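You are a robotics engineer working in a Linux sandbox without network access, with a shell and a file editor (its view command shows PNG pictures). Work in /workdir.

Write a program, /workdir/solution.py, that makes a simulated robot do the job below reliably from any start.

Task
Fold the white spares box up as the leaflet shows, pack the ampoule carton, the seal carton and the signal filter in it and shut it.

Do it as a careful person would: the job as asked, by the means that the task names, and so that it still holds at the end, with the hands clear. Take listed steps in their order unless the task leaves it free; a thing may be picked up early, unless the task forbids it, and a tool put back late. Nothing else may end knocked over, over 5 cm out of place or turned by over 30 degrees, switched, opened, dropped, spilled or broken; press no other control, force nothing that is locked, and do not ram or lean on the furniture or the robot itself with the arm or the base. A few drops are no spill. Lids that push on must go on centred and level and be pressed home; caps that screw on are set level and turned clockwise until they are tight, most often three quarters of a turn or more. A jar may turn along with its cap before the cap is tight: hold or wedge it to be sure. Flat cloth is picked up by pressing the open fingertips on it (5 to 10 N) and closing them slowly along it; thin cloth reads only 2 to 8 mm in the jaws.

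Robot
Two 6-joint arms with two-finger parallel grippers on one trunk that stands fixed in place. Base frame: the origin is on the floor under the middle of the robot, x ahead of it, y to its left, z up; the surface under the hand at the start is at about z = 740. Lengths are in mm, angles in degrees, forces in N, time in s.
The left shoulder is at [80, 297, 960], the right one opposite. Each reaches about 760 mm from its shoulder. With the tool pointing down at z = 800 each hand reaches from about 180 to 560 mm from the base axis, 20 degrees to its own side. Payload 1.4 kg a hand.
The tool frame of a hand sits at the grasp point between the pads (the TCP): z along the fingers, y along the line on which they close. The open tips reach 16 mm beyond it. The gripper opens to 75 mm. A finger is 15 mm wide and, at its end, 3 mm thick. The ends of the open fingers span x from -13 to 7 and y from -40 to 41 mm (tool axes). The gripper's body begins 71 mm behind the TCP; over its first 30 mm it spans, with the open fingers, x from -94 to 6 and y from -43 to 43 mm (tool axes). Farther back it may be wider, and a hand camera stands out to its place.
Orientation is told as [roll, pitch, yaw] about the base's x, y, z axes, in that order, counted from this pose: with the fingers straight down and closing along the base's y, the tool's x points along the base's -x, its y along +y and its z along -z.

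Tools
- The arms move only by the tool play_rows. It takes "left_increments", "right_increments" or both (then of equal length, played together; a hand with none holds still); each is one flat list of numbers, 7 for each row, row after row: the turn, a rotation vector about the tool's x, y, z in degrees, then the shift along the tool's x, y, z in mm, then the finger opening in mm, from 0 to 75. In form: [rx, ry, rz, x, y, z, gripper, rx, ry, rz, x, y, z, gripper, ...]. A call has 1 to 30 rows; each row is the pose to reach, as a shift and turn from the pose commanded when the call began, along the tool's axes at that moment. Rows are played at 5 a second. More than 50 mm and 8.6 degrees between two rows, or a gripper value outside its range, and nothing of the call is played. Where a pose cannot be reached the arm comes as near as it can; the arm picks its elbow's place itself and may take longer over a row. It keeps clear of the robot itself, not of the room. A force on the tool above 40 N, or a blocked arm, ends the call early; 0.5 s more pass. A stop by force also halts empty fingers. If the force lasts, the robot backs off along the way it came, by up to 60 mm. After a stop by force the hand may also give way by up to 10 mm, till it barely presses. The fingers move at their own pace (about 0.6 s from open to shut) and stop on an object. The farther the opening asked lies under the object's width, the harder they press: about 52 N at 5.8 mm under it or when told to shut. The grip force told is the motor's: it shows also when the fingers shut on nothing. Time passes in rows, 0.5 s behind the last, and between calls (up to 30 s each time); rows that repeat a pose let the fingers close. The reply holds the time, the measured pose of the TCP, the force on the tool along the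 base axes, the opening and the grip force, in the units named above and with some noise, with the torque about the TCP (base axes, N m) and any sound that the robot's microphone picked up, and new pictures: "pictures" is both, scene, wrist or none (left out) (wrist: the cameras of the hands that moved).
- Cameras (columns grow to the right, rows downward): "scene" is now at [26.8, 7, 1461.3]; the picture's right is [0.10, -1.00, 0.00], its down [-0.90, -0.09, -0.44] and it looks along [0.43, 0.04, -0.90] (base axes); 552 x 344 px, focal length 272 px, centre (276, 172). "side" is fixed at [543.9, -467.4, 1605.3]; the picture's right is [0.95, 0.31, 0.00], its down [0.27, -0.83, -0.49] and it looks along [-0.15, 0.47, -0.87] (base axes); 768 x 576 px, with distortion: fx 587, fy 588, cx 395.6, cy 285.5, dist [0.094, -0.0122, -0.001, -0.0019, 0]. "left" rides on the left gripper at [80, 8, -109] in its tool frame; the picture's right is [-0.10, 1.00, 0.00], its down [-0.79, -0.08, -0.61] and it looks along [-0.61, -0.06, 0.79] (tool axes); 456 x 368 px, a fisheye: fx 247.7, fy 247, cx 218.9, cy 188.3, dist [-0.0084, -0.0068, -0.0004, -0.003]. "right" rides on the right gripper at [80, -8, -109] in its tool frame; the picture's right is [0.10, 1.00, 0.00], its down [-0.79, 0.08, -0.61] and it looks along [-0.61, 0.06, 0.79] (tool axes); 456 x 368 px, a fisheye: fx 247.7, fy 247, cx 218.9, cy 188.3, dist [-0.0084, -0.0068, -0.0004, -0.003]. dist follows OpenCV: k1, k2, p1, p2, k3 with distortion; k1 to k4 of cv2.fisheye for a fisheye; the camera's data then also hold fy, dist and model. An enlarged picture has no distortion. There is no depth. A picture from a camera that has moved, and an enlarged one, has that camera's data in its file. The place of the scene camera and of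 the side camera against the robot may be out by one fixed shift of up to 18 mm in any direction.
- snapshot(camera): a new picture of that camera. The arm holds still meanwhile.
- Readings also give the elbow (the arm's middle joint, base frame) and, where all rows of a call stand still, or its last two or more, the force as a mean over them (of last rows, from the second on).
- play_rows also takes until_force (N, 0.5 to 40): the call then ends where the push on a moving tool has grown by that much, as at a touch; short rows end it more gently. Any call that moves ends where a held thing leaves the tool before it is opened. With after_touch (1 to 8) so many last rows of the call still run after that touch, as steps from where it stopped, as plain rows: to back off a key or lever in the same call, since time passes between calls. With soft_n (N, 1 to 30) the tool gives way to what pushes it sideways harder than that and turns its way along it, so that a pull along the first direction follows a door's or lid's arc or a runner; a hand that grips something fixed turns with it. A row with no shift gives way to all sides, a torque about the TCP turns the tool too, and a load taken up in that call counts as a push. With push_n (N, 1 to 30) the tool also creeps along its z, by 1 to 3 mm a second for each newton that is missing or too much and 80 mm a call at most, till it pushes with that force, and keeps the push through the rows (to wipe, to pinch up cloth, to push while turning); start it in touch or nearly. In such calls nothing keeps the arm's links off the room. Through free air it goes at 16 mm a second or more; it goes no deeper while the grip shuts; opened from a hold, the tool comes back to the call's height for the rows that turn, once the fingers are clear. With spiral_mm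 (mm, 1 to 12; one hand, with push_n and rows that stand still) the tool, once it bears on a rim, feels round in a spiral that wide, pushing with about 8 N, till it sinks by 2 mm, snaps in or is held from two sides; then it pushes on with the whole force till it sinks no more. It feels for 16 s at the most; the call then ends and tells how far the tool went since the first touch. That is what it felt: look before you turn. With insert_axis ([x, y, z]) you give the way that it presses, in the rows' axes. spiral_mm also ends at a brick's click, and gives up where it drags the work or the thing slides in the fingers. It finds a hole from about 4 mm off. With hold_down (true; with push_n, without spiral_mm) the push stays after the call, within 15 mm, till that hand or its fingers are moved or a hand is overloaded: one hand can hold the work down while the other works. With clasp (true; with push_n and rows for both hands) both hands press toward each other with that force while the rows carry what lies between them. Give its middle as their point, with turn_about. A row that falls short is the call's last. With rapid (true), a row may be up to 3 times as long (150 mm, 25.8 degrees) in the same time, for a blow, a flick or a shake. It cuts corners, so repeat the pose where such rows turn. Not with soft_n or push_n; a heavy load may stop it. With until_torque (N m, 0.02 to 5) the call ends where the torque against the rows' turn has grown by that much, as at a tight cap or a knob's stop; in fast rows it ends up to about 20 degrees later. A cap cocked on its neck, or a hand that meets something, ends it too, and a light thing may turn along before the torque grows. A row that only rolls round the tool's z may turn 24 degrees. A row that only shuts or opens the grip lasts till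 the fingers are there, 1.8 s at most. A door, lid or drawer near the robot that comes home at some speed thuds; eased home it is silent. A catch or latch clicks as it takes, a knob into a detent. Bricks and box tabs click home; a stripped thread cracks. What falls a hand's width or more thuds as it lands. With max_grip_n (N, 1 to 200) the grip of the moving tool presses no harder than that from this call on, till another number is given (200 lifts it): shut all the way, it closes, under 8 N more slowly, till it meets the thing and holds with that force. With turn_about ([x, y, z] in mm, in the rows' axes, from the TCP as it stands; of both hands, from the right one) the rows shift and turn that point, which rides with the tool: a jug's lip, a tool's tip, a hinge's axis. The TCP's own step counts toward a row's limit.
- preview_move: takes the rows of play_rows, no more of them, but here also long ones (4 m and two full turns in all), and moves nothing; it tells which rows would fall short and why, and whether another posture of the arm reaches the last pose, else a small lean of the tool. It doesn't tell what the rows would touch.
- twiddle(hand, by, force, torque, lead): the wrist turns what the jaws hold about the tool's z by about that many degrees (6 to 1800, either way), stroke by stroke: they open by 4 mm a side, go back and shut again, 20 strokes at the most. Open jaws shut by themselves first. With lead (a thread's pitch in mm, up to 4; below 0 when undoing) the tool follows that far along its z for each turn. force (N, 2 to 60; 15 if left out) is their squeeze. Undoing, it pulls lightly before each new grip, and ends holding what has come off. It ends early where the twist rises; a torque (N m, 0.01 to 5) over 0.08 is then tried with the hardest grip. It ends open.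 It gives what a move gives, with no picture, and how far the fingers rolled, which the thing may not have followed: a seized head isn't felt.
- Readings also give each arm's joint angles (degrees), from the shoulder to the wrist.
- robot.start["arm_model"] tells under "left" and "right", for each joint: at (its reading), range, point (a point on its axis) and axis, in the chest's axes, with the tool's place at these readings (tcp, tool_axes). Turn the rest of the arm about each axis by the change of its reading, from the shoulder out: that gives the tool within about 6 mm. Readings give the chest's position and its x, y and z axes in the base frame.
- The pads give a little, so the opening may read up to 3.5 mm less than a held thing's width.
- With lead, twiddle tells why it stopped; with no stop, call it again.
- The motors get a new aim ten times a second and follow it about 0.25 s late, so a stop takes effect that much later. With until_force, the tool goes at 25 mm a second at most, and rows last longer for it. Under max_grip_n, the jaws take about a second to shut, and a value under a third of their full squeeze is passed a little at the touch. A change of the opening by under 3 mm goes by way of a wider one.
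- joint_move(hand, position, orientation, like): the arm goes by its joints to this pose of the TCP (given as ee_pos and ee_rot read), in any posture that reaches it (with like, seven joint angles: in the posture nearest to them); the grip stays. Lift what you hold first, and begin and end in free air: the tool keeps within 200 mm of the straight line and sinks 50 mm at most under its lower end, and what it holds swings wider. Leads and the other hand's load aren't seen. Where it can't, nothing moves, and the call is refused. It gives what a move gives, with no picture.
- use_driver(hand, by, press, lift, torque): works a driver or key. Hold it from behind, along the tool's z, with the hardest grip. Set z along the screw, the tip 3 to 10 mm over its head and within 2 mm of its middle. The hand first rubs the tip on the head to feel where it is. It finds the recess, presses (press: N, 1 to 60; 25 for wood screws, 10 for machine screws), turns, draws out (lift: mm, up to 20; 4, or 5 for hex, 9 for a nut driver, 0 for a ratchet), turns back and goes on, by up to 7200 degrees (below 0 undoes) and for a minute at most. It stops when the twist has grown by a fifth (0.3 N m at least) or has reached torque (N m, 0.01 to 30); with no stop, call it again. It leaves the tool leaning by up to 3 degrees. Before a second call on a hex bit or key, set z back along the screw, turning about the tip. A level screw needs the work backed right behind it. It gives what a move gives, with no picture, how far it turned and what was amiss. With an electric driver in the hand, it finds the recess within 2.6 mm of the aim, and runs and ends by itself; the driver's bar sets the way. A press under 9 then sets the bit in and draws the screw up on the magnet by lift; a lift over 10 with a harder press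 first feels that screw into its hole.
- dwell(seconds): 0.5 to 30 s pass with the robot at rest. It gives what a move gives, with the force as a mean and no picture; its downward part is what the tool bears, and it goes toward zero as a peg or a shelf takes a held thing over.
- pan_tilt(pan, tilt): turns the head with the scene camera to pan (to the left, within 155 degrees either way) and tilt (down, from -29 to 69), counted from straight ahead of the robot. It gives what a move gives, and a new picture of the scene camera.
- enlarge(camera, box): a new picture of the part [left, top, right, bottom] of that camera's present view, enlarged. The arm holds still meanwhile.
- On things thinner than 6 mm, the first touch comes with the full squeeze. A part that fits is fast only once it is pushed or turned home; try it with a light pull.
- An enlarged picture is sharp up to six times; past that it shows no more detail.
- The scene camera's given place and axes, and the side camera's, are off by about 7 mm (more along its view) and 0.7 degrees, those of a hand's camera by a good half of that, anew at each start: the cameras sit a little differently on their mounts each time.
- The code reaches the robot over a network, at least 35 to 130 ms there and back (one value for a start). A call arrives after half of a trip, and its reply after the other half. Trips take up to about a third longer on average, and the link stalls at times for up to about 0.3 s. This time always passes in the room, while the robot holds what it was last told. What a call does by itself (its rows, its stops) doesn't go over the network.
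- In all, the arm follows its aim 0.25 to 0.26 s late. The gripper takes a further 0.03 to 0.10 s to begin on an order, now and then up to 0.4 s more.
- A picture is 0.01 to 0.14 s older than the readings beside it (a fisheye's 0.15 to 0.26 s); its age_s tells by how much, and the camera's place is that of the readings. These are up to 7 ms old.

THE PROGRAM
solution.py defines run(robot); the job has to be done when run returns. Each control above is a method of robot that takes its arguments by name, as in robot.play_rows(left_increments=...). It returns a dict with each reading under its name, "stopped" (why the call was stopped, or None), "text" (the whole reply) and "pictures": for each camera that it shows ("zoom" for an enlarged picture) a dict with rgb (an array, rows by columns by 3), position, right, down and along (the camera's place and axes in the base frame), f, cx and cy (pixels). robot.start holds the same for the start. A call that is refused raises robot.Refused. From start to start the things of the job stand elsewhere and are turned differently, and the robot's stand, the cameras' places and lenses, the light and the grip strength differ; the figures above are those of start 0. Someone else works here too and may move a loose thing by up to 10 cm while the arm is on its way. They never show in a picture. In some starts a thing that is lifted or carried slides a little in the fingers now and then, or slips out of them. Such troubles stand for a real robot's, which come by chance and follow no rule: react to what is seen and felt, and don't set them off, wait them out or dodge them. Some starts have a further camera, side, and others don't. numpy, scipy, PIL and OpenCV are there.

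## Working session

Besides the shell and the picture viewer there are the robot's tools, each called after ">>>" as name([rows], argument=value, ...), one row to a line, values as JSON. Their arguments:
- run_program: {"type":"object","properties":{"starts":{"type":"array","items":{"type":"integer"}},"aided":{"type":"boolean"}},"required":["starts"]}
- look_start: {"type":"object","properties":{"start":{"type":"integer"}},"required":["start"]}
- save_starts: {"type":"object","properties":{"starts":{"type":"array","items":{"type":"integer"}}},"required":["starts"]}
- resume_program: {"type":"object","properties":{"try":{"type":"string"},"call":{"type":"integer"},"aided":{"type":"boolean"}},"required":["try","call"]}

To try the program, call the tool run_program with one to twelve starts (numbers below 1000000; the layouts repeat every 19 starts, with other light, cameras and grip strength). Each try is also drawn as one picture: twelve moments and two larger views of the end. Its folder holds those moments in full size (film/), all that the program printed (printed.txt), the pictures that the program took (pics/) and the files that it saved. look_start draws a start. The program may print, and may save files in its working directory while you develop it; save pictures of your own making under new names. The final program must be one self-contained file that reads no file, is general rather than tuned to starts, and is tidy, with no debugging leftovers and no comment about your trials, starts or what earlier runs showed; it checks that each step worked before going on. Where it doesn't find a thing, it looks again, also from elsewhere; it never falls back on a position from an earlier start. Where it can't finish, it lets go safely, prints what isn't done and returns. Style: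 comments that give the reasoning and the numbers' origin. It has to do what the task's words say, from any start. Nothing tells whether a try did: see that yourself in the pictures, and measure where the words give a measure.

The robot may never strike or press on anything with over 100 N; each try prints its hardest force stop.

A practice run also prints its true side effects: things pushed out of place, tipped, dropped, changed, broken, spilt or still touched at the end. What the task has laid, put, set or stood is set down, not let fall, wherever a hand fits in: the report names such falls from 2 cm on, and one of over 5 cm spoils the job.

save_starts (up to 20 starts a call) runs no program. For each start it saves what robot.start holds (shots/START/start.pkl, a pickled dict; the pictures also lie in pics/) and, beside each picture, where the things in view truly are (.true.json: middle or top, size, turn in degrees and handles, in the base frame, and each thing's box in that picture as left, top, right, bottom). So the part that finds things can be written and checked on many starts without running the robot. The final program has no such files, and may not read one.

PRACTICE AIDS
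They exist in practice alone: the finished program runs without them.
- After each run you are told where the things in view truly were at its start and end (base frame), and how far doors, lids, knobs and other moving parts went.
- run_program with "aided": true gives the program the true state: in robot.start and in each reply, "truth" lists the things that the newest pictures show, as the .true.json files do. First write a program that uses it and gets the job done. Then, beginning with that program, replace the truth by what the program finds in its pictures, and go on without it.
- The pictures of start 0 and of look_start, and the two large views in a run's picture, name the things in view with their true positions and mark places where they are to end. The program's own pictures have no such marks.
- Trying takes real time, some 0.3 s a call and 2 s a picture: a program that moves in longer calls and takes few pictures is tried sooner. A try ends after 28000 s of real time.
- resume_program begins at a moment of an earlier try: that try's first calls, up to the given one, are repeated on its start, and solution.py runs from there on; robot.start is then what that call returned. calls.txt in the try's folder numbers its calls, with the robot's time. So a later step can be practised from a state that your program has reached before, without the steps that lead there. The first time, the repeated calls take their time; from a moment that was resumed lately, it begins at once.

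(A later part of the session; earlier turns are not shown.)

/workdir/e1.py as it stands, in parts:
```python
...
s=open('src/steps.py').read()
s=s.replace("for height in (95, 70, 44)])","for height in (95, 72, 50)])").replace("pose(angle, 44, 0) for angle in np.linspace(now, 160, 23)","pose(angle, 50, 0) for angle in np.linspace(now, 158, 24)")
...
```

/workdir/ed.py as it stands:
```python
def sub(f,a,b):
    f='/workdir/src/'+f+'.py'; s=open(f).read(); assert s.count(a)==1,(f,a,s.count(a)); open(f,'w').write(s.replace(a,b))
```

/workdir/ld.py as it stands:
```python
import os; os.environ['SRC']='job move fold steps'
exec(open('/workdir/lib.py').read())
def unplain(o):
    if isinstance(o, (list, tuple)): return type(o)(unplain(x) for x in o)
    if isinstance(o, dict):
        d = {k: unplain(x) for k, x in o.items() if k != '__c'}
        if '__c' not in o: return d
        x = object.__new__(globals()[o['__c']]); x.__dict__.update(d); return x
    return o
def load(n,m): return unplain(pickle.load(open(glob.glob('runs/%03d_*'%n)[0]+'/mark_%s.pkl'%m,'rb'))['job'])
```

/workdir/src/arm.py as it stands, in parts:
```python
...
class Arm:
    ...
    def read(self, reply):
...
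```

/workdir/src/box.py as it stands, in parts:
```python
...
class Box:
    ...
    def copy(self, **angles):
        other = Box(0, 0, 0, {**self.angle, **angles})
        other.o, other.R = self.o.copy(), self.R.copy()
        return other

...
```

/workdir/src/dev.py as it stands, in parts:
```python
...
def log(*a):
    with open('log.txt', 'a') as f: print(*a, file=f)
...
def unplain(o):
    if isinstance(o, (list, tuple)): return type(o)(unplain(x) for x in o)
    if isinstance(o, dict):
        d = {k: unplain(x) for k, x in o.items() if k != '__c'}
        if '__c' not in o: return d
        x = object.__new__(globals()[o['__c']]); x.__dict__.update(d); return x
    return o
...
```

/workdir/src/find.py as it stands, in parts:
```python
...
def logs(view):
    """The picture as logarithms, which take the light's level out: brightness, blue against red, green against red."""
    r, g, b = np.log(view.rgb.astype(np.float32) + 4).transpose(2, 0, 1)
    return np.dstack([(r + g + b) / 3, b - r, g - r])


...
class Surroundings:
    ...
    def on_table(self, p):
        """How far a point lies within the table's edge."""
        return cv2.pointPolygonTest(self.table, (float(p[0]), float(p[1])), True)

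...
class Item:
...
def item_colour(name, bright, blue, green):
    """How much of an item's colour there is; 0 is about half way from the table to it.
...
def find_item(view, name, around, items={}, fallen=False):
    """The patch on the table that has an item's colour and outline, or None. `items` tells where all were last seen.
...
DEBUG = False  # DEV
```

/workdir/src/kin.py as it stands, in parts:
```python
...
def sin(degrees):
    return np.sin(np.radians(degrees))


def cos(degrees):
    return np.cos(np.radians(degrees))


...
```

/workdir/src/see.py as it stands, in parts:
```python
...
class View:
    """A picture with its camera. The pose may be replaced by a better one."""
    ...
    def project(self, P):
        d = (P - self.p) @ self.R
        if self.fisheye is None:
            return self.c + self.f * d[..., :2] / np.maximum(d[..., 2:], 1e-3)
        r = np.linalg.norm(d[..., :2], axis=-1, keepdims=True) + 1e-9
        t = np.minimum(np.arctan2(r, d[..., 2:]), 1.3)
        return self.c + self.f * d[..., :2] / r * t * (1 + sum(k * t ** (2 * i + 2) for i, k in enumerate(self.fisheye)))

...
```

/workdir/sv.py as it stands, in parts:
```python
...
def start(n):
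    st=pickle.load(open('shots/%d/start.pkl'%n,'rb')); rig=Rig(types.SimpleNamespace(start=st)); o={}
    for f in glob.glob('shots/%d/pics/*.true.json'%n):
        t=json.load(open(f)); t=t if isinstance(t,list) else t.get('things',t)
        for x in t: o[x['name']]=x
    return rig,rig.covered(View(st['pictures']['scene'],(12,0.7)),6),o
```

```bash
cd /workdir && python3 - <<'EOF'
import cv2,numpy as np
fs=['runs/064_start60/pics/%s.png'%n for n in '888_left 892_right 899_scene 900_zoom 908_right 927_right'.split()]+['runs/064_start61/pics/114_right.png','runs/064_start61/film/10_161s.png','runs/064_start61/pics/144_scene.png']
ims=[]
for f in fs:
    im=cv2.imread(f); im=cv2.resize(im,(460,340),interpolation=cv2.INTER_AREA); cv2.putText(im,f[14:16]+' '+f.split('/')[-1][:-4],(3,14),0,0.5,(0,0,255),1); ims.append(im)
cv2.imwrite('pics/a.png',np.vstack([np.hstack(ims[i:i+3]) for i in (0,3,6)]))
EOF
sed -n '92,106p' runs/064_start61/calls.txt; cat src/dev.py | head -120
```

```text
92 135.8 s enlarge
93 139.6 s play_rows
94 140.7 s dwell
95 140.8 s snapshot
96 143.4 s play_rows
97 145.7 s play_rows
98 146.9 s play_rows
99 147.7 s play_rows
100 148.5 s joint_move
101 150.0 s play_rows
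102 152.0 s play_rows
103 153.4 s play_rows
104 154.2 s joint_move
105 156.6 s play_rows
106 158.4 s play_rows


# ---------------------------------------------------------------- DEV
import pickle, base64
np.set_printoptions(precision=1, suppress=True, linewidth=220)
def log(*a):
    with open('log.txt', 'a') as f: print(*a, file=f)
LONG = {'side-':'left side','side+':'right side','front ear-':'left front ear','front ear+':'right front ear','back ear-':'left back ear','back ear+':'right back ear','front':'front wall','top':'wall top','inner':'inner wall','back':'back wall','lid':'lid','wing-':'left lid wing','wing+':'right lid wing','flap':'lid flap'}
SHORT = {k: k.replace('front ear','fe').replace('back ear','be').replace('side','s').replace('wing','w').replace('front','fw').replace('inner','iw').replace('back','bw').replace('flap','fl') for k in LONG}
class Count:
    misses = []; last = {}; clock = 0; truth = {}; pics = 0
    def __init__(s, robot, n=0): s._r = robot; s.n = n
    def __getattr__(s, k):
        f = getattr(s._r, k)
        if k in ('start', 'Refused'): return f
        def call(**kw):
            s.n += 1; r = f(**kw); Count.clock = r.get('clock', Count.clock)
            Count.truth = {t['name'].replace('white spares box ', ''): t for t in r.get('truth') or []} or Count.truth
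            for l in r['text'].split('\n'):
                if l and not l.startswith(('clock', 'left_', 'right_', 'chest', 'head', 'stops so far', 'left joints', 'right joints', 'taken', 'waited')) and 'of its own' not in l: log('    >', k, l[:200])
            return r
        return call
def T(names=None):
    t = Count.truth; b = t.get('white spares box')
    return ' '.join('%s=%.0f' % (SHORT[k], t[v]['now']) for k, v in LONG.items() if v in t and (k in names if names else abs(t[v]['now']) >= 1)) + (' | %d %d %d y%d t%d' % (*b['centre'], b['yaw'], b['tilt']) if b else '')
def state(job, tag, arm, astride, name):
    log(name, tag, 't%.0f' % Count.clock, np.array(astride.measured(arm)), 'N %.0f Fe %.0f' % (arm.force[2], arm.force @ astride.inward), 'g', arm.gap, arm.grip, 'lag %.0f' % np.linalg.norm(arm.sent[0] - arm.told[0]), T([name]).split(' y')[0][:-4])
def hand(job, tag, arm, at=TIP):
    log(tag, arm.name[0], 't%.0f' % Count.clock, job.box.local(arm.point(at)), 'F', arm.force @ job.box.R, 'g', arm.gap, arm.grip, T())
def draw(view, box, S=2):
    im = view.rgb[..., ::-1].copy(); im[view.hidden > 0] = im[view.hidden > 0] // 2 + np.uint8([40, 0, 0])
    im = cv2.resize(im, None, fx=S, fy=S, interpolation=cv2.INTER_CUBIC)
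    _, _, px, n, _ = visible_edges(view, box)
    if len(px):
        ok = steps(view, px, n, 1)[1].max(1) > STEP
        for p, o in zip(px, ok): cv2.circle(im, tuple(np.round(((p + .5) * S - .5) * 16).astype(int).tolist()), 16, (0, 200, 0) if o else (0, 0, 255), -1, cv2.LINE_AA, 4)
    return im
def noted(item):
    t = Count.truth.get(item.name); log('  item', item.name, item.p[:2], item.yaw, 't%.0f' % Count.clock, t and ('TRUE', t['centre'], t['yaw'], t['tilt']))
def keep(job, views, loose):
    with open('views.pkl', 'ab') as f:
        pickle.dump((Count.pics + 1, job.rig.robot.n, [{**{k: x for k, x in v.__dict__.items() if k not in ('level', 'rgb', 'hidden')}, 'hidden': cv2.imencode('.png', v.hidden)[1]} for v in views], job.box.__dict__, dict(loose), {k: Count.truth[v]['now'] for k, v in LONG.items() if v in Count.truth}, Count.truth.get('white spares box')), f)
def seen(b, views, error):
    Count.pics += 1
    ims = [draw(v, b) for v in views]; ims = [cv2.resize(i, (i.shape[1] * 600 // i.shape[0], 600), interpolation=cv2.INTER_AREA) for i in ims]
    cv2.imwrite('fit%03d.jpg' % Count.pics, np.hstack(ims))
    log('  look%d' % Count.pics, *['%d/%d' % support(v, b, reach=1) for v in views], b.o - [0, 0, TABLE], 'y%.1f' % b.yaw, ' '.join('%s=%.0f' % (SHORT[k], a) + ('?' if error[k] > 2 else '') for k, a in b.angle.items() if abs(a) >= 1), '  TRUE', T())
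def zoom(job, P, w=110, cam='scene'):
    c = job.rig.robot.snapshot(camera=cam)['pictures'][cam]; v = View(c); (u, r), w = v.project(np.array(P, float)), 2 * w * c['f'] / np.linalg.norm(P - v.p)
    job.rig.robot.enlarge(camera=cam, box=[int(u - w), int(r - w * .62), int(u + w), int(r + w * .62)]); job.rig.call('dwell', seconds=.5)
def plain(o):
    if isinstance(o, (list, tuple)): return type(o)(plain(x) for x in o)
    if isinstance(o, dict): return {k: plain(x) for k, x in o.items()}
    if type(o).__name__ in globals() and isinstance(globals()[type(o).__name__], type) and hasattr(o, '__dict__'):
        return {'__c': type(o).__name__, **{k: plain(x) for k, x in o.__dict__.items() if k != 'robot' and not isinstance(x, Count)}}
    return o
def unplain(o):
    if isinstance(o, (list, tuple)): return type(o)(unplain(x) for x in o)
    if isinstance(o, dict):
        d = {k: unplain(x) for k, x in o.items() if k != '__c'}
        if '__c' not in o: return d
        x = object.__new__(globals()[o['__c']]); x.__dict__.update(d); return x
    return o
def mark(job, name):
    with open('mark_%s.pkl' % name, 'wb') as f: pickle.dump(dict(n=job.rig.robot.n, t=Count.clock, job=plain(job)), f)
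    log('MARK', name, job.rig.robot.n, Count.clock)
STAGES = 'prepare raise_sides turn_ears_in roll_front crease_lid raise_back pack shut'.split()
def run(robot):
    import traceback
    robot = Count(robot); skip = None
    if RESUME:
        skip, d = min([(r[0], pickle.loads(base64.b64decode(r[1]))) for r in RESUME], key=lambda r: abs(r[1]['t'] - robot.start['clock']))
        robot.n = d['n']; job = unplain(d['job']); job.rig.robot = robot; job.wary = 0; job.fallen = set()
        if abs(robot.start['clock'] - d.get('t', robot.start['clock'])) > 1.5:
            for a in job.rig.arms: a.read(robot.start); a.sent, a.in_step, a.goal = a.told, False, Pose(a.p, a.R, a.gap)
    else: job = Job(robot)
    try:
        for f in STAGES:
            if skip and f != skip: continue
            if not skip: mark(job, f)
            skip = None
            getattr(job, f)()
            if f in LAST.split(','): break
        mark(job, 'end')
    except Exception as e:
        log(traceback.format_exc()[-900:]); print('FAILED', f, repr(e)[:100])
    with suppress(Trouble): job.stand_clear()
    if job.box: job.scene_view(job.box(0, 0, 30), 420)
    log('END', 't%.0f' % Count.clock, T())
    if QUIET:
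        job.rig.call('pan_tilt', pan=150, tilt=-29)
        for a in job.rig.arms: job.rig.travel(a, Pose(np.array([120, a.side * 640., 1000]), tool_axes([0, a.side, -.1], UP), 75), 0)
```

View /workdir/pics/a.png

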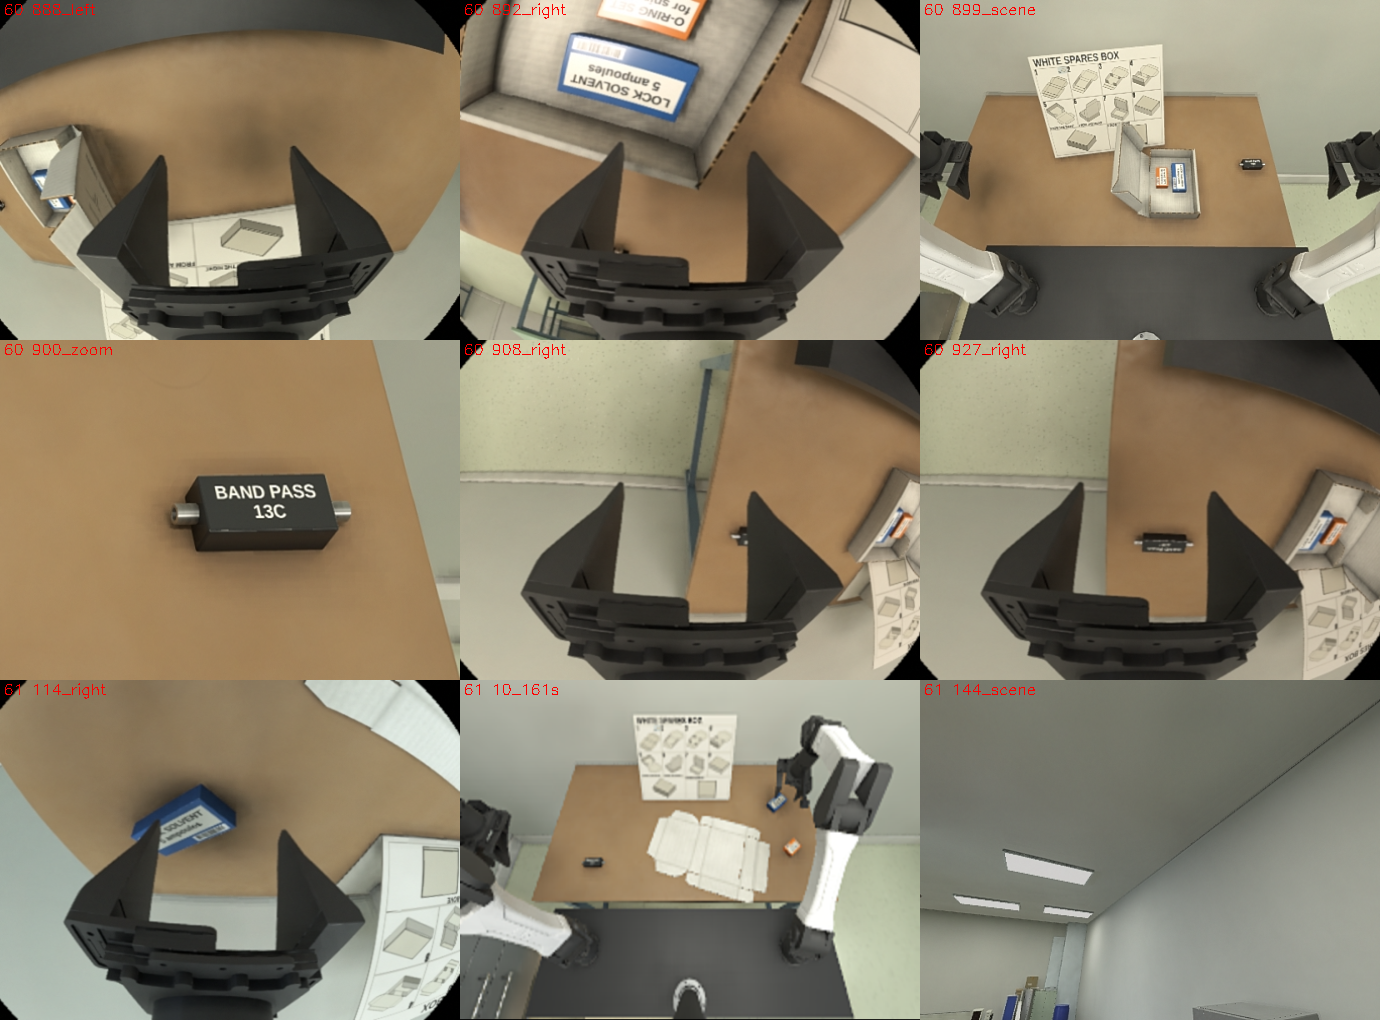

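```bash
cd /workdir && cat rg.py t5.py t8.py | head -70; ls shots | tr '\n' ' '; python3 - <<'EOF'
import json,glob,numpy as np
for s in range(19):
    fs=glob.glob('/workdir/shots/%d/pics/*scene*.true.json'%s)
    if not fs: continue
    t=json.load(open(fs[0])); t=t if isinstance(t,list) else t.get('things',t)
    print(s,[(x['name'][:3],*[int(v) for v in x['centre'][:2]],'r%d'%np.hypot(x['centre'][0]-60,abs(x['centre'][1])-300)) for x in t if x['name'] in('ampoule carton','seal carton','signal filter')])
EOF
```

```text
# offline regression of match(): python3 rg.py RUN [START[:look,look..]] [all]
exec(open('/workdir/ld.py').read())
keep=lambda *a:None
LAST={}
def seen(b,v,e): LAST.update(b=b,v=v,e=e)
def looks(d):
    fl=[f for f in sorted(glob.glob(d+'/pics/*.png'),key=lambda f:int(os.path.basename(f).split('_')[0])) if '/000_' not in f]
    cs=[int(l.split()[0]) for l in open(d+'/calls.txt') if l.split()[-1] in ('snapshot','enlarge','pan_tilt')]
    assert len(fl)==len(cs),(len(fl),len(cs)); fs={c:[f] for c,f in zip(cs,fl)}
    with open(d+'/views.pkl','rb') as f:
        while True:
            try: k,n,vs,b,loose,tr,tb=pickle.load(f)
            except EOFError: return
            yield k,[fs[c][0] for c in cs if c<=n][-len(vs):],vs,b,loose,tr,tb
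def build(files,vs,b):
    views=[]
    for f,m in zip(files,vs):
        v=object.__new__(View); v.__dict__.update(m); v.rgb=cv2.imread(f)[...,::-1].copy(); v.hidden=cv2.imdecode(m['hidden'],0)
        blue=v.rgb[...,2].astype(np.float32); v.level=np.log(blue+0.1*np.percentile(blue,90)+1).astype(np.float32); views.append(v)
    box=object.__new__(Box); box.__dict__.update(b); return views,box.copy()
def one(run,st,look):
    for k,files,vs,b,loose,tr,tb in looks('runs/%03d_start%d'%(run,st)):
        if k==look: return (*build(files,vs,b),loose,tr)
if __name__=='__main__':
    run=int(sys.argv[1]); sel=sys.argv[2] if len(sys.argv)>2 else '*'; sel,_,only=sel.partition(':'); kind=os.environ.get('K','')
    bad=n=0
    if os.environ.get('TUNE'): TUNE[:]=eval(os.environ['TUNE'])
    HARD={'16':'21 33 72 73 74 75','19':'29 30','2':'42 43 47 54 57 58 60 62 67','28':'13 14 74','3':'43 47'} if os.environ.get('HARD') else None
    for d in sorted(glob.glob('runs/%03d_start%s'%(run,sel))):
        for k,files,vs,b,loose,tr,tb in looks(d):
            if only and str(k) not in only.split(',') or not only and not any(kind in x and x in tr for x in loose): continue
            if HARD and str(k) not in HARD.get(d[14:],'').split(): continue
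            if os.environ.get('EVERY') and (k+int(d[14:]))%int(os.environ['EVERY'].split(',')[0])!=int(os.environ['EVERY'].split(',')[1]): continue
            views,box=build(files,vs,b); j=object.__new__(Sight); j.box=box; msg=''
            if os.environ.get('LOOSE'): loose={x:eval(os.environ['LOOSE']) for x in loose}
            for s in SIDES:
                if s in loose and tr.get(s,0)>60: loose={**loose,'front ear'+s[-1]:(-48,0),'back ear'+s[-1]:(-48,0)}
            for s in loose:
                if loose[s]==(-36,120): loose[s]=(-50,120)
            try: j.match(views,loose)
            except Trouble: msg='TROUBLE'
            r=LAST['b']; n+=1; miss=max([abs(r.angle[x]-tr[x]) for x in loose if x in tr]+[0])
            if miss>6 or msg or only or HARD: bad+=1; print(d[14:],k,len(views),' '.join('%s %.0f>%.0f(%.1f) true %s'%(x,box.angle[x],r.angle[x],LAST['e'][x],round(tr[x]) if x in tr else '?') for x in loose),msg,flush=True)
    print(bad,'of',n)
import sys; __name__='x'; exec(open('rg.py').read())
import json
d='runs/062_start55'; j=unplain(pickle.load(open(d+'/mark_pack.pkl','rb'))['job']); DEBUG=True
ims=[]
for f in '759_zoom','760_zoom':
    m=json.load(open(d+'/pics/'+f+'.json')); m['rgb']=cv2.imread(d+'/pics/'+f+'.png')[...,::-1].copy(); v=View(m); v.p,v.R=v.p+j.scene_error[0],j.scene_error[1]@v.R
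    shape=item_shape
    def item_shape(*a):
        r=shape(*a); return r
    print(find_item(v,'signal filter',j.around,(),True)); item_shape=shape
    c=item_colour('signal filter', *cv2.GaussianBlur(logs(v), (0, 0), 0.8).transpose(2, 0, 1)); ims.append(np.clip(c*200+128,0,255).astype(np.uint8))
cv2.imwrite('pics/a.png',np.hstack(ims))
import sys; A=sys.argv[1:]; __name__='x'; exec(open('rg.py').read())
import json
ims=[]
for d in sorted(glob.glob('runs/062_start*')):
    if not os.path.exists(d+'/mark_shut.pkl') or d.endswith('41'): continue
    mk=pickle.load(open(d+'/mark_shut.pkl','rb')); j=unplain(mk['job']); n0=pickle.load(open(d+'/mark_pack.pkl','rb'))['n']
    fl=[f for f in sorted(glob.glob(d+'/pics/*.png'),key=lambda f:int(os.path.basename(f).split('_')[0])) if '/000_' not in f]
    C=[l.split() for l in open(d+'/calls.txt')]; kind={int(c[0]):c[-1] for c in C}; cs=[n for n,k in kind.items() if k in ('snapshot','enlarge','pan_tilt')]
    for n,f in zip(cs,fl):
        if not n0<n<mk['n'] or not f.endswith(('left.png','right.png')): continue
        m=json.load(open(f[:-4]+'.json')); m['rgb']=cv2.imread(f)[...,::-1].copy(); v=View(m); arm=j.rig.arms[f.endswith('right.png')]
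        R=v.R@arm.mount[1].T; p=v.p-R@arm.mount[0]; arm.q=arm.solve(p,R)[0]; w=arm.torques(arm.q,np.zeros(3),np.zeros(3))[1]; arm.p,arm.R=arm.truly(arm.q,0,w,arm.error); arm.gap=75
        if np.linalg.norm((arm.p-j.items['signal filter'].p)[:2])>15: continue
        v.p,v.R=arm.camera(arm.p,arm.R,arm.error); j.rig.cover(v,arm,5); best=[]; shape=item_shape
0 1 10 11 12 13 14 15 16 17 18 19 2 20 21 22 23 24 25 26 27 28 29 3 30 31 32 33 34 35 36 37 38 4 5 6 7 8 9 0 [('amp', 305, -240, 'r252'), ('sea', 448, -326, 'r388'), ('sig', 331, 407, 'r291')]
1 [('amp', 341, -279, 'r281'), ('sea', 494, -210, 'r443'), ('sig', 476, 439, 'r438')]
2 [('amp', 266, -285, 'r206'), ('sea', 488, -267, 'r429'), ('sig', 237, 529, 'r289')]
3 [('amp', 282, -290, 'r222'), ('sea', 265, -193, 'r231'), ('sig', 325, 508, 'r336')]
4 [('amp', 566, -363, 'r509'), ('sea', 407, -439, 'r373'), ('sig', 346, 401, 'r303')]
5 [('amp', 509, -298, 'r449'), ('sea', 403, -406, 'r359'), ('sig', 267, 415, 'r236')]
6 [('amp', 610, -187, 'r561'), ('sea', 504, -355, 'r447'), ('sig', 425, 374, 'r372')]
7 [('amp', 378, -218, 'r328'), ('sea', 467, -191, 'r421'), ('sig', 418, 437, 'r383')]
8 [('amp', 439, -276, 'r379'), ('sea', 300, -391, 'r256'), ('sig', 335, 390, 'r289')]
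9 [('amp', 474, -328, 'r414'), ('sea', 460, -421, 'r417'), ('sig', 467, 362, 'r411')]
10 [('amp', 343, -416, 'r305'), ('sea', 646, -366, 'r589'), ('sig', 450, 271, 'r391')]
11 [('amp', 333, -492, 'r333'), ('sea', 483, -355, 'r426'), ('sig', 631, 226, 'r575')]
12 [('amp', 452, -441, 'r416'), ('sea', 614, -204, 'r562'), ('sig', 301, 429, 'r273')]
13 [('amp', 335, -294, 'r275'), ('sea', 606, -199, 'r555'), ('sig', 473, 407, 'r426')]
14 [('amp', 328, -365, 'r275'), ('sea', 600, -236, 'r543'), ('sig', 390, 363, 'r335')]
15 [('amp', 431, -394, 'r382'), ('sea', 548, -324, 'r488'), ('sig', 471, 377, 'r418')]
16 [('amp', 331, -437, 'r303'), ('sea', 614, -366, 'r557'), ('sig', 469, 313, 'r409')]
17 [('amp', 316, -247, 'r261'), ('sea', 496, -255, 'r438'), ('sig', 554, 396, 'r503')]
18 [('amp', 248, -383, 'r205'), ('sea', 488, -501, 'r472'), ('sig', 365, 234, 'r312')]
```

```bash
cd /workdir && cat > t9.py <<'EOF'
import sys; __name__='x'; exec(open('rg.py').read())
import json
d='runs/064_start60'; j=unplain(pickle.load(open(d+'/mark_pack.pkl','rb'))['job']); DEBUG=True
print({k:(v.p.round(),v.yaw) for k,v in j.items.items()})
ims=[]
for f in '900_zoom',:
    m=json.load(open(d+'/pics/'+f+'.json')); m['rgb']=cv2.imread(d+'/pics/'+f+'.png')[...,::-1].copy(); v=View(m); v.p,v.R=v.p+j.scene_error[0],j.scene_error[1]@v.R
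    shape=item_shape
    def item_shape(*a):
        r=shape(*a); print(round(r[0],1), r[1] and (r[1].p.round(), r[1].yaw, j.around.on_table(r[1].p)),end='; '); return r
    print(find_item(v,'signal filter',j.around,{},False)); item_shape=shape
    c=item_colour('signal filter', *cv2.GaussianBlur(logs(v), (0, 0), 0.8).transpose(2, 0, 1)); ims.append(np.clip(c*200+128,0,255).astype(np.uint8))
    L=logs(v); h,w=L.shape[:2]; print(L[int(h*.58),int(w*.55)],L[int(h*.43),int(w*.45)],L[int(h*.2),int(w*.3)],L[int(h*.66),int(w*.55)])
cv2.imwrite('pics/a.png',np.hstack(ims))
EOF
python3 t9.py; sed -n '815,830p' runs/064_start60/calls.txt;  ls runs/064_start60/pics | grep png | tail -36 | head -11| tr '\n' ' '
```

```text
{'ampoule carton': (array([ 348., -383.,  750.]), np.float64(90.0)), 'seal carton': (array([ 269., -386.,  750.]), np.float64(90.0)), 'signal filter': (array([ 428., -385.,  750.]), np.float64(89.0))}
inf None; inf None; inf None; inf None; inf None; inf None; inf None; 5.4 (array([ 432., -380.,  750.]), np.float64(86.0), 81.3955078125); 5.4 (array([ 432., -379.,  750.]), np.float64(86.0), 81.78463745117188); 5.4 (array([ 432., -379.,  750.]), np.float64(85.0), 81.94805908203125); inf None; inf None; inf None; inf None; 6.1 (array([ 432., -380.,  750.]), np.float64(85.0), 81.12149047851562); 6.0 (array([ 432., -380.,  750.]), np.float64(84.0), 81.45187377929688); 6.0 (array([ 432., -379.,  750.]), np.float64(84.0), 81.89382934570312); inf None; inf None; inf None; 6.8 (array([ 432., -381.,  750.]), np.float64(83.0), 80.48159790039062); 6.4 (array([ 432., -380.,  750.]), np.float64(84.0), 80.93984985351562); 6.4 (array([ 432., -380.,  750.]), np.float64(84.0), 81.45211791992188); inf None; inf None; 7.7 (array([ 432., -380.,  750.]), np.float64(84.0), 80.52337646484375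); inf None; inf None; inf None; 7.6 (array([ 432., -380.,  750.]), np.float64(83.0), 80.52096557617188); 7.6 (array([ 432., -380.,  750.]), np.float64(83.0), 80.52096557617188);        signal filter []
None
[ 3.77 -0.41 -0.19] [ 4.14 -0.08  0.02] [ 4.88 -0.56 -0.21] [ 4.62 -0.55 -0.23]
815 1406.8 s enlarge
816 1408.6 s play_rows
817 1409.7 s dwell
818 1409.8 s snapshot
819 1411.6 s play_rows
820 1412.7 s dwell
821 1412.8 s snapshot
822 1414.7 s play_rows
823 1415.8 s dwell
824 1415.8 s snapshot
825 1417.7 s play_rows
826 1418.7 s dwell
827 1418.8 s snapshot
828 1420.6 s play_rows
829 1421.7 s dwell
830 1421.8 s snapshot
853_right.png 855_zoom.png 858_right.png 867_right.png 869_zoom.png 870_scene.png 871_zoom.png 872_zoom.png 873_zoom.png 876_left.png 879_right.png 
```

View /workdir/pics/a.png

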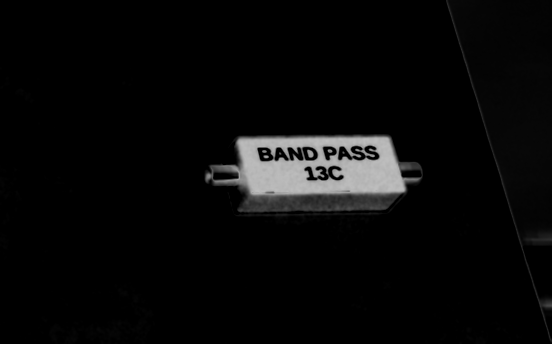

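```bash
cd /workdir && cp -r src old/src_064 && python3 - <<'EOF'
from ed import sub
sub('find','''    widths = np.ptp(reach, axis=0) - abs(normals @ sight[:2] * height / sight[2])
    misses = widths - rounding - (length - rounding) * abs(cos(ways - yaws)) - (width - rounding) * abs(sin(ways - yaws))
    best = misses.std(1).argmin()
    middle = np.linalg.lstsq(normals, (reach.max(0) + reach.min(0)) / 2, rcond=None)[0]
    return np.hypot(misses[best].std(), misses[best].mean() / 2), Item(name, np.r_[middle, z], yaws[best, 0], height)
''','''    middle = np.linalg.lstsq(normals, (reach.max(0) + reach.min(0)) / 2, rcond=None)[0]
    footprint, fits = rounding + (length - rounding) * abs(cos(ways - yaws)) + (width - rounding) * abs(sin(ways - yaws)), []
    for lost in (0, 0.6):       # so much of its sides may mirror the table and not show
        smear = sight[:2] * height / sight[2]
        misses = np.ptp(reach, axis=0) - (1 - lost) * abs(normals @ smear) - footprint
        best = misses.std(1).argmin()
        fits.append((np.hypot(misses[best].std(), misses[best].mean() / 2) + lost, Item(name, np.r_[middle + lost * smear / 2, z], yaws[best, 0], height)))
    return min(fits, key=lambda pair: pair[0])
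''')
EOF
./mk QUIET=1 >/dev/null; python3 t9.py | cut -c1-900; cat > t10.py <<'EOF'
import sys; A=sys.argv[1:]; __name__='x'; exec(open('rg.py').read())
import json,re
# all zoom pictures of width 260 in the prepare and pack stages: which items are found, against the truth lines of the log
for d in sorted(glob.glob('runs/%s_start*'%A[0])):
    mk=[m for m in ('pack','raise_sides') if os.path.exists(d+'/mark_%s.pkl'%m)]
    if not mk: continue
    j=unplain(pickle.load(open(d+'/mark_%s.pkl'%mk[0],'rb'))['job'])
    fl=[f for f in sorted(glob.glob(d+'/pics/*.png'),key=lambda f:int(os.path.basename(f).split('_')[0])) if '/000_' not in f]
    C=[l.split() for l in open(d+'/calls.txt')]; kind={int(c[0]):c[-1] for c in C}; tm={int(c[0]):float(c[1]) for c in C}; cs=[n for n,k in kind.items() if k in ('snapshot','enlarge','pan_tilt')]
    its=[(m[1],float(m[2]),float(m[3]),float(m[4]),float(m[5]),eval(m[6])) for m in re.finditer(r'item (\w+ \w+) \[ *(\S+) +(\S+) *\] (\S+) t(\d+) (.*)',open(d+'/log.txt').read())]
    out=[]
    for n,f in zip(cs,fl):
        near=[i for i in its if abs(i[4]-tm[n])<1.2]
        if not f.endswith('zoom.png') or not near: continue
        m=json.load(open(f[:-4]+'.json')); m['rgb']=cv2.imread(f)[...,::-1].copy(); v=View(m); v.p,v.R=v.p+j.scene_error[0],j.scene_error[1]@v.R
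        for name,x,y,yaw,t,tr in near:
            if np.linalg.norm(v.project(np.array([x,y,750.]))-np.array(v.rgb.shape[1::-1])/2)>60: continue
            ms=[]; shape=item_shape
            def item_shape(*a):
                r=shape(*a); ms.append(r); return r
            it=find_item(v,name,j.around); item_shape=shape
            if it is None: out.append('%s NONE'%name[:3]); continue
            miss=[a for a,b in ms if b is it][0]
            out.append('%s %.1f d%.0f y%+.0f(%+.0f)'%(name[:3],miss,np.hypot(it.p[0]-x,it.p[1]-y),(it.yaw-tr[2]+90)%180-90,(yaw-tr[2]+90)%180-90) if tr else name[:3])
    print(d[-2:],' | '.join(out),flush=True)
EOF
time python3 t10.py 064
```

```text
{'ampoule carton': (array([ 348., -383.,  750.]), np.float64(90.0)), 'seal carton': (array([ 269., -386.,  750.]), np.float64(90.0)), 'signal filter': (array([ 428., -385.,  750.]), np.float64(89.0))}
inf None; inf None; inf None; inf None; inf None; inf None; inf None; 2.6 (array([ 428., -376.,  750.]), np.float64(90.0), 84.57391357421875); 2.5 (array([ 428., -376.,  750.]), np.float64(89.0), 84.97708129882812); 2.5 (array([ 429., -376.,  750.]), np.float64(89.0), 85.1322021484375); inf None; inf None; inf None; inf None; 3.2 (array([ 428., -377.,  750.]), np.float64(89.0), 84.30325317382812); 3.1 (array([ 428., -376.,  750.]), np.float64(89.0), 84.6419677734375); 3.2 (array([ 429., -376.,  750.]), np.float64(88.0), 85.061279296875); inf None; inf None; inf None; 3.9 (array([ 429., -377.,  750.]), np.float64(88.0), 83.69808959960938); 3.5 (array([ 428., -377.,  750.]), np.float64(89.0), 84.14617919921875); 3.5 (array([ 429., -376.,  750.]), np.float64(88.0), 84.66055297851562); inf None; inf None; 4.9 (array([ 429., -377.,  750.]), np.float64(88.0), 83.74490356445312); inf None; inf 
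Item(name='signal filter', p=array([ 428.56, -375.87,  750.  ]), yaw=np.float64(89.0), height=20.0)
[ 3.77 -0.41 -0.19] [ 4.14 -0.08  0.02] [ 4.88 -0.56 -0.21] [ 4.62 -0.55 -0.23]
58 amp 1.8 d0 y-3(-3) | sea 2.5 d0 y-3(-3) | sig 1.4 d3 y-3(-5) | amp 1.0 d0 y+1(+1) | sea 1.0 d0 y+1(+1) | sig 1.0 d0 y-1(-1)
59 
60 amp 2.5 d4 y+0(-3) | sea 2.3 d0 y-3(-3)
63 sea 1.7 d0 y+4(+4) | amp 1.7 d3 y+0(-2) | sea 2.3 d0 y-3(-3) | amp 1.1 d0 y+2(+2) | sea 0.5 d0 y+1(+1) | sig 1.0 d0 y+0(+0)
66 amp 2.1 d0 y-2(-2) | sea 2.5 d0 y+3(+3) | sig 1.8 d5 y-2(-7) | amp 0.6 d0 y+1(+1) | sea 0.4 d0 y+1(+1) | sig 0.8 d0 y+0(+0)
67 amp 1.1 d0 y+1(+1) | sea 1.4 d0 y-1(-1) | amp 0.9 d0 y+1(+1) | sea 0.6 d0 y+1(+1) | sig 1.1 d0 y+0(+0)
70 amp 2.1 d0 y-3(-3) | sea 2.7 d0 y-4(-4) | amp 0.8 d0 y+2(+2) | sea 0.6 d0 y+1(+1) | sig 1.0 d0 y-1(-1)
71 amp 1.9 d0 y-2(-2) | sea 2.3 d0 y-4(-4) | sig 1.8 d4 y-1(-5) | amp 0.6 d0 y+1(+1) | sea 0.8 d0 y-1(-1) | sig 0.7 d0 y+0(+0)
74 amp 1.8 d3 y+0(-3) | sea 2.5 d0 y-3(-3) | amp 1.2 d0 y+2(+2) | sea 1.0 d0 y+2(+2) | sig 1.0 d0 y-1(-1)
76 sea 2.4 d0 y-3(-3) | sea 2.6 d0 y+4(+4) | amp 2.0 d0 y+2(+2) | sea 2.6 d0 y+4(+4) | sig 0.9 d0 y+3(+3) | sig 1.2 d0 y+2(+2) | sig 1.2 d0 y+2(+2) | amp 0.6 d0 y+0(+0) | sea 1.5 d0 y-3(-3) | sig 1.1 d0 y+2(+2) | sig 1.1 d0 y+2(+2)
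79 sea 0.9 d0 y+0(+0) | amp 2.3 d0 y-3(-3) | sea 2.5 d0 y-3(-3) | sig 1.1 d5 y-4(-8) | amp 0.7 d0 y+1(+1) | sea 0.6 d0 y+1(+1) | sig 1.1 d0 y-1(-1)
real	0m4.163s
user	0m4.024s
sys	0m0.296s
```

```bash
cd /workdir && cat > solution.py <<'EOF'
def run(robot):
    s = robot.start
    for k in ('clock','right_ee_pos','right_ee_rot','right_joint angles','right_elbow','right_contact_force','right_ft_torque','text'): print(k, str(s.get(k))[:300])
EOF
python3 -c "
import pickle;s=pickle.load(open('shots/4/start.pkl','rb'));print(s['arm_model']['right']['range'])"
```

```text
[[-148.0, 173.0], [-88.0, 118.0], [0.0, 0.0], [2.0, 175.0], [-88.0, 88.0], [2.0, 178.0], [-118.0, 118.0]]
```

>>> resume_program(try="runs/064_start61", call=109, aided=true)

```text
start 61: the program ran to its end; ended at 166 s after 0 calls; force stops 0; side effects: none; picture: runs/065_start61/film.png
truly, at the start (base frame, mm): white spares box middle [382.0, -148.0, 741.0], turned -15.0 degrees; ampoule carton middle [566.0, -363.0, 750.0], turned 128.0 degrees; white spares box inside top [383.0, -146.0, 743.0], turned -15.0 degrees; seal carton middle [407.0, -439.0, 750.0], turned 127.0 degrees; signal filter middle [346.0, 401.0, 750.0], turned -88.0 degrees; white spares box left back ear middle [289.0, -13.0, 741.0], turned to 0.0 degrees (shut 90.0, open 0.0); white spares box left lid wing middle [326.0, 85.0, 741.0], turned to 0.0 degrees (shut 90.0, open 0.0); white spares box left side middle [261.0, -114.0, 741.0], turned to 0.0 degrees (shut 90.0, open 0.0); white spares box lid middle [437.0, 51.0, 741.0], turned to 0.0 degrees (shut 90.0, open 0.0); white spares box back wall middle [410.0, -46.0, 741.0], turned to -0.0 degrees (shut 90.0, open 0.0); white spares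 box lid flap middle [462.0, 144.0, 741.0], turned to 0.0 degrees (shut 90.0, open 0.0); white spares box left front ear middle [233.0, -218.0, 741.0], turned to -0.0 degrees (shut 90.0, open 0.0); white spares box right lid wing middle [549.0, 24.0, 741.0], turned to 0.0 degrees (shut 90.0, open 0.0); white spares box right back ear middle [531.0, -80.0, 741.0], turned to 0.0 degrees (shut 90.0, open 0.0); white spares box front wall middle [354.0, -250.0, 741.0], turned to -0.0 degrees (shut 90.0, open 0.0); white spares box inner wall middle [340.0, -302.0, 741.0], turned to 0.0 degrees (shut 90.0, open 0.0)
truly, at the end (base frame, mm): white spares box middle [382.0, -148.0, 741.0], turned -15.0 degrees; ampoule carton middle [615.0, -417.0, 750.0], turned 129.0 degrees; white spares box inside top [383.0, -146.0, 743.0], turned -15.0 degrees; seal carton middle [407.0, -439.0, 750.0], turned 127.0 degrees; signal filter middle [346.0, 401.0, 750.0], turned -88.0 degrees; white spares box inner wall middle [340.0, -302.0, 741.0], turned to 0.0 degrees (shut 90.0, open 0.0); white spares box left front ear middle [233.0, -218.0, 741.0], turned to -0.0 degrees (shut 90.0, open 0.0); white spares box wall top middle [347.0, -276.0, 741.0], turned to -0.0 degrees (shut 90.0, open 0.0); white spares box front wall middle [354.0, -250.0, 741.0], turned to -0.0 degrees (shut 90.0, open 0.0); white spares box right front ear middle [475.0, -285.0, 741.0], turned to -0.0 degrees (shut 90.0, open 0.0); white spares box left side middle [261.0, -114.0, 741.0], turned to 0.0 degrees (shut 90.0, open 0.0); white spares box right side middle [503.0, -181.0, 741.0], turned to 0.0 degrees (shut 90.0, open 0.0)
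truly, parts that move: white spares box left back ear turns from 90 (shut) to 0 (open) degrees: 0 at the start, 0 to 0 on the way, 0 at the end; white spares box left lid wing turns from 90 (shut) to 0 (open) degrees: 0 at the start, 0 to 0 on the way, 0 at the end; white spares box left side turns from 90 (shut) to 0 (open) degrees: 0 at the start, 0 to 0 on the way, 0 at the end; white spares box lid turns from 90 (shut) to 0 (open) degrees: 0 at the start, 0 to 0 on the way, 0 at the end; white spares box back wall turns from 90 (shut) to 0 (open) degrees: -0 at the start, -0 to -0 on the way, -0 at the end; white spares box lid flap turns from 90 (shut) to 0 (open) degrees: 0 at the start, 0 to 0 on the way, 0 at the end; white spares box left front ear turns from 90 (shut) to 0 (open) degrees: -0 at the start, -0 to -0 on the way, -0 at the end; white spares box right lid wing turns from 90 (shut) to 0 (open) degrees: 0 at the start, 0 to 0 on the way, 0 at the end
clock 165.9
right_ee_pos [245.9, -512.0, 930.0]
right_ee_rot [0.7, 2.1, 1.4]
right_joint angles [-42.0, 11.6, 0.0, 103.6, 66.8, 90.9, -43.4]
right_elbow [113.6, -349.7, 1222.2]
right_contact_force [-3.4, 3.6, -1.5]
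right_ft_torque [-0.08, -0.07, -0.04]
text clock: 165.9
left_ee_pos: [228.2, 525.3, 934.8]
left_ee_rot: [3.1, 0.3, 1.5]
left_contact_force: [0.0, -0.3, 0.2]
left_ft_torque: [-0.02, -0.05, -0.01]
left_finger_gap: 40.1
left_grasp_force: 0.1
left_joint angles: [-45.6, 7.5, 0.0, 107.1, 63.5, 92.4, -44.2]
left_elbow: [98.0, 339.2, 1219.7]
right_e
```

```bash
cd /workdir && sed -n '/def places_inside/,/def action/p' src/steps.py | tail -n +6; sed -n '/def shut/,$p' src/steps.py | sed -n '/def action/q;p' >/dev/null; for s in 58 63 66 67 70 74 76 79; do echo -n "$s: "; ./lt 64/$s 60 | grep -cE '^(clamped|TROUBLE)' | tr '\n' ' '; ./lt 64/$s 60 | grep pressed; done; ./lt 64/71 50
```

```text
        places = [place for place in places if self.packed(place, 20) and (abs(self.box.local(place.outline(18))[:, :2] - [0, 2]) < [96, 75]).all()
                  and all(apart(place.outline(7), thing) > 0 for thing in taken)]
        if not places:
            raise Trouble('there is no room left for the %s' % name)
        places = [place for place in places if all(apart(place.outline(), thing) > 0 for thing in kept)] or places
        return sorted(places, key=lambda place: np.linalg.norm(place.p - own.p) + place.yaw - own.yaw)

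    def pack(self):
        arms = {name: self.rig.arms[int(self.items[name].p[1] < self.box.o[1])] for name in ITEMS}
        arranged = []

        def poses(box, *turns):
            return [(arms[name], self.grip_of(self.place_for(box, name), turned).raised(60)) for name, turned in zip(ITEMS, turns)]

        self.attempt(lambda: arranged.append(self.arrange(poses, list(product((1, -1), repeat=3)))), lambda: arranged)
        for _ in range(2):      # the second round finds them all in their places, unless one has been shifted
            for name in ITEMS:
                self.locate(name)
                self.bring(name, partial(self.places_inside, name), partial(self.packed, clear=13))

    # -- shutting
    def shut(self):
        """One hand takes the back wall and the lid's rear end between its fingers, the other tucks the flap in."""
        rig, (arm, clamp) = self.rig, self.hands

        def behind(box, v, tilt, push=0, press=0):
            """The lower fingertip on the back wall; the upper one bends the lid over as the hand stands up."""
            pose = across(box, v, 36, tilt, 75, 1, (-push, -press))
            return pose.but(at=(box(0, v - 75 * cos(tilt), 36) - pose.p) @ pose.R)       # where the two fingers' forces meet

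        def before(box, v, push=0):
            return across(box, v, 35, -65, 0, push=(push, 0))

        def tucking(box, v, h, span, push=(0, 0)):
            """The upper fingertip on the flap. The other is lower by the span, and 20 mm farther out."""
            return across(box, v, h, -np.degrees(np.arctan2(span, 20)), np.hypot(span, 20), 1, push)

        def tucked(box, h, span, push=18):
            """The same with the flap pushed in: the lower fingertip has met the front wall, which takes a third of the push."""
            pose = tucking(box, -63, h, span, (push, -1))
            return pose.but(at=pose.at * [1, 0.33, 1])

        def on_lid(box, h, push=0):
            return across(box, -60, h, -35, 0, push=(0, -push))

        def height(which, finger):
            return which.point([0, self.box.flip * finger * which.gap / 2, 16])[2] - TABLE

        def opening():
            return 180 - self.box.angle['back'] - self.box.angle['lid']

        def tuck():
            self.arrange(lambda box: [(clamp, behind(box, 280, 60)), (clamp, behind(box, 83, 20, 15, 7)), (arm, before(box, -140)),
                                      (arm, tucked(box, 87, 72)), (arm, tucked(box, 52, 30)), (arm, on_lid(box, 51, 10))], at_home=True)
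            self.park(clamp)
            self.fly(arm, before(self.box, -150 + min(0, self.box.local(self.box.edges())[:, 1].min() + 83)))
            self.look(arm, loose)
            box = self.box
            self.fly(clamp, behind(box, max(box.local(box.edges())[:, 1].max() + 70, 160), 60))
            rig.together({clamp: behind(box, min(200, box.local(clamp.goal.p)[1]), 60), arm: before(box, -84)}, 100)
            for v, tilt, push, press in ((130, 60, 2, 0), (100, 60, 5, 1), (83, 58, 10, 2), (83, 44, 8, 4)):
                rig.together({clamp: behind(box, v, tilt, push, press), arm: before(box, -83, push)}, 50)
            rig.insist({clamp: behind(box, 83, 36, 2, 4), arm: before(box, -83, 2)})
            hand(self, 'clamped', clamp, clamp.goal.at)  # DEV
            rig.must(arm, before(box, -140))
            self.box = box.copy(back=90, lid=66)
            self.look(arm, {'lid': (46, 90)})
            box = self.box
            _, v, h = box.local(box.point('flap', 0, 283))
            span = min(h - 43, 72)
            rig.must(arm, tucking(box, -135, h + 10, span), tucking(box, v - 35, h + 5, span), speed=80)
            rig.settle(arm)
            # The finger swings the flap in, 28 mm from its crease. A push of over 3 N downward would drag the lid down too early.
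            arc = [tucking(box, v - 30 * cos(t), h - 28 * sin(t), span, (push * sin(t), -push * cos(t))) for t, push in ((30, 0), (50, 2.5), (70, 6))]
            for pose in *arc, tucked(box, h - 28, span):
                rig.together({clamp: behind(box, 83, 36, pose.push @ box.R[:, 1], 4), arm: pose}, 30)
                hand(self, 'swing', arm, [0, box.flip * arm.gap / 2, 16])  # DEV
            # Now both lower fingertips stick on their walls. The upper ones go down in step, till the flap's end is 10 mm inside.
            lead = 0
            for h in np.arange(52, height(arm, 1) - 3, 6)[::-1]:
                tilt = min(11 + np.degrees(np.arcsin((h + 26 - 49.5) / 153)), 36)       # the lid is open by the clamp's tilt less 11 degrees
                span = np.clip(h - height(arm, -1), 25, 72)
                rig.together({clamp: behind(box, 83, tilt - lead, 18, 8), arm: tucked(box, h, span)}, 30)
                lead = np.clip(lead + (height(clamp, -1) - 36 - 75 * sin(tilt)) / 1.2, 0, 8)        # a degree is 1.2 mm
                hand(self, 'tuck %d low %.0f clamp %.0f lead %.1f' % (h, height(arm, -1), height(clamp, -1), lead), arm, [0, box.flip * arm.gap / 2, 16])  # DEV
            rig.together({clamp: behind(box, 83, 19 - lead, 3, 8), arm: tucked(box, 52, span, 3)}, 30)
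            arm.trim = np.zeros(3)
            rig.must(arm, tucking(box, -100, 75, span), tucking(box, -140, 58, 38))
            # If the flap has come down over the wall's outer edge, pressing the lid would straighten it for good.
            self.box = box.copy(lid=86, flap=90)
            self.look(arm, {'lid': (64, 96), 'flap': (12, 116)})
            _, v, h = self.box.local(np.array([self.box.point('flap', 0, along) for along in (322.3, 283)])).T
            if v[0] < -92 and np.interp(-83, v, h) > 45:
                raise Trouble('the flap did not go in')
            rig.must(arm, tucking(box, -125, 120, 38), on_lid(box, 110))
            hand(self, 'off', arm)  # DEV

        def action():
58: 1 pressed r [-65. 47.9] F[-1. 2.2] g0.0 bw=88 lid=93 fl=86 y-80
63: 1 pressed r [-64.4 47.4] F[-0.5 1.9] g0.2 bw=88 lid=94 fl=86 y-86
66: 1 pressed r [-63.9 47.6] F[-0.1 0.3] g0.0 bw=88 lid=94 fl=86 y-45
67: 1 pressed r [-65.3 48.7] F[0.4 2. ] g0.3 bw=88 lid=94 fl=86 y-67
70: 1 pressed r [-64.1 47.3] F[-0.9 1.9] g0.0 bw=88 lid=94 fl=86 y-60
74: 1 pressed r [-65.1 47.2] F[-0.5 2.2] g0.1 bw=88 lid=95 fl=85 y-78
76: 1 pressed l [-65. 48.2] F[0.8 1.7] g0.1 bw=88 lid=93 fl=87 y74
79: 1 pressed r [-62.9 49.6] F[-0. 1.7] g0.1 bw=88 lid=94 fl=86 y-79
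TROUBLE the left hand was stopped on its way lid=5 fl=63 y-120
clamped l [22.4 27.8] F[0.8 2. ] g74.9 bw=91 lid=70 fl=63 y-79
swing r [-88.9 89.7] F[-0.3 0.3] g58.9 bw=90 lid=73 fl=63 y-79
swing r [-80.4 78.6] F[-1.9 1.6] g58.9 bw=90 lid=73 fl=66 y-79
swing r [-70.1 73.7] F[-0.3 2.9] g58.9 bw=86 lid=78 fl=89 y-79
swing r [-63.1 75.1] F[-16.5 1.1] g59.3 bw=90 lid=72 fl=121 y-80
tuck 70 low 20 clamp 70 lead 0.0 r [-62. 67.1] F[-15.9 -0.3] g52.7 bw=91 lid=74 fl=130 y-78
tuck 64 low 19 clamp 69 lead 0.0 r [-61.8 62.2] F[-16.4 0.6] g48.4 bw=91 lid=77 fl=135 y-78
tuck 58 low 20 clamp 66 lead 0.0 r [-62. 56.4] F[-17.1 -0. ] g42.9 bw=91 lid=79 fl=138 y-78
tuck 52 low 20 clamp 58 lead 0.0 r [-61.8 50.7] F[-15.4 1. ] g37.9 bw=91 lid=82 fl=138 y-77
pressed r [-65.3 46. ] F[-0.3 2.9] g0.0 bw=89 lid=94 fl=86 y-76
END t1577 fl=86 y-77
```

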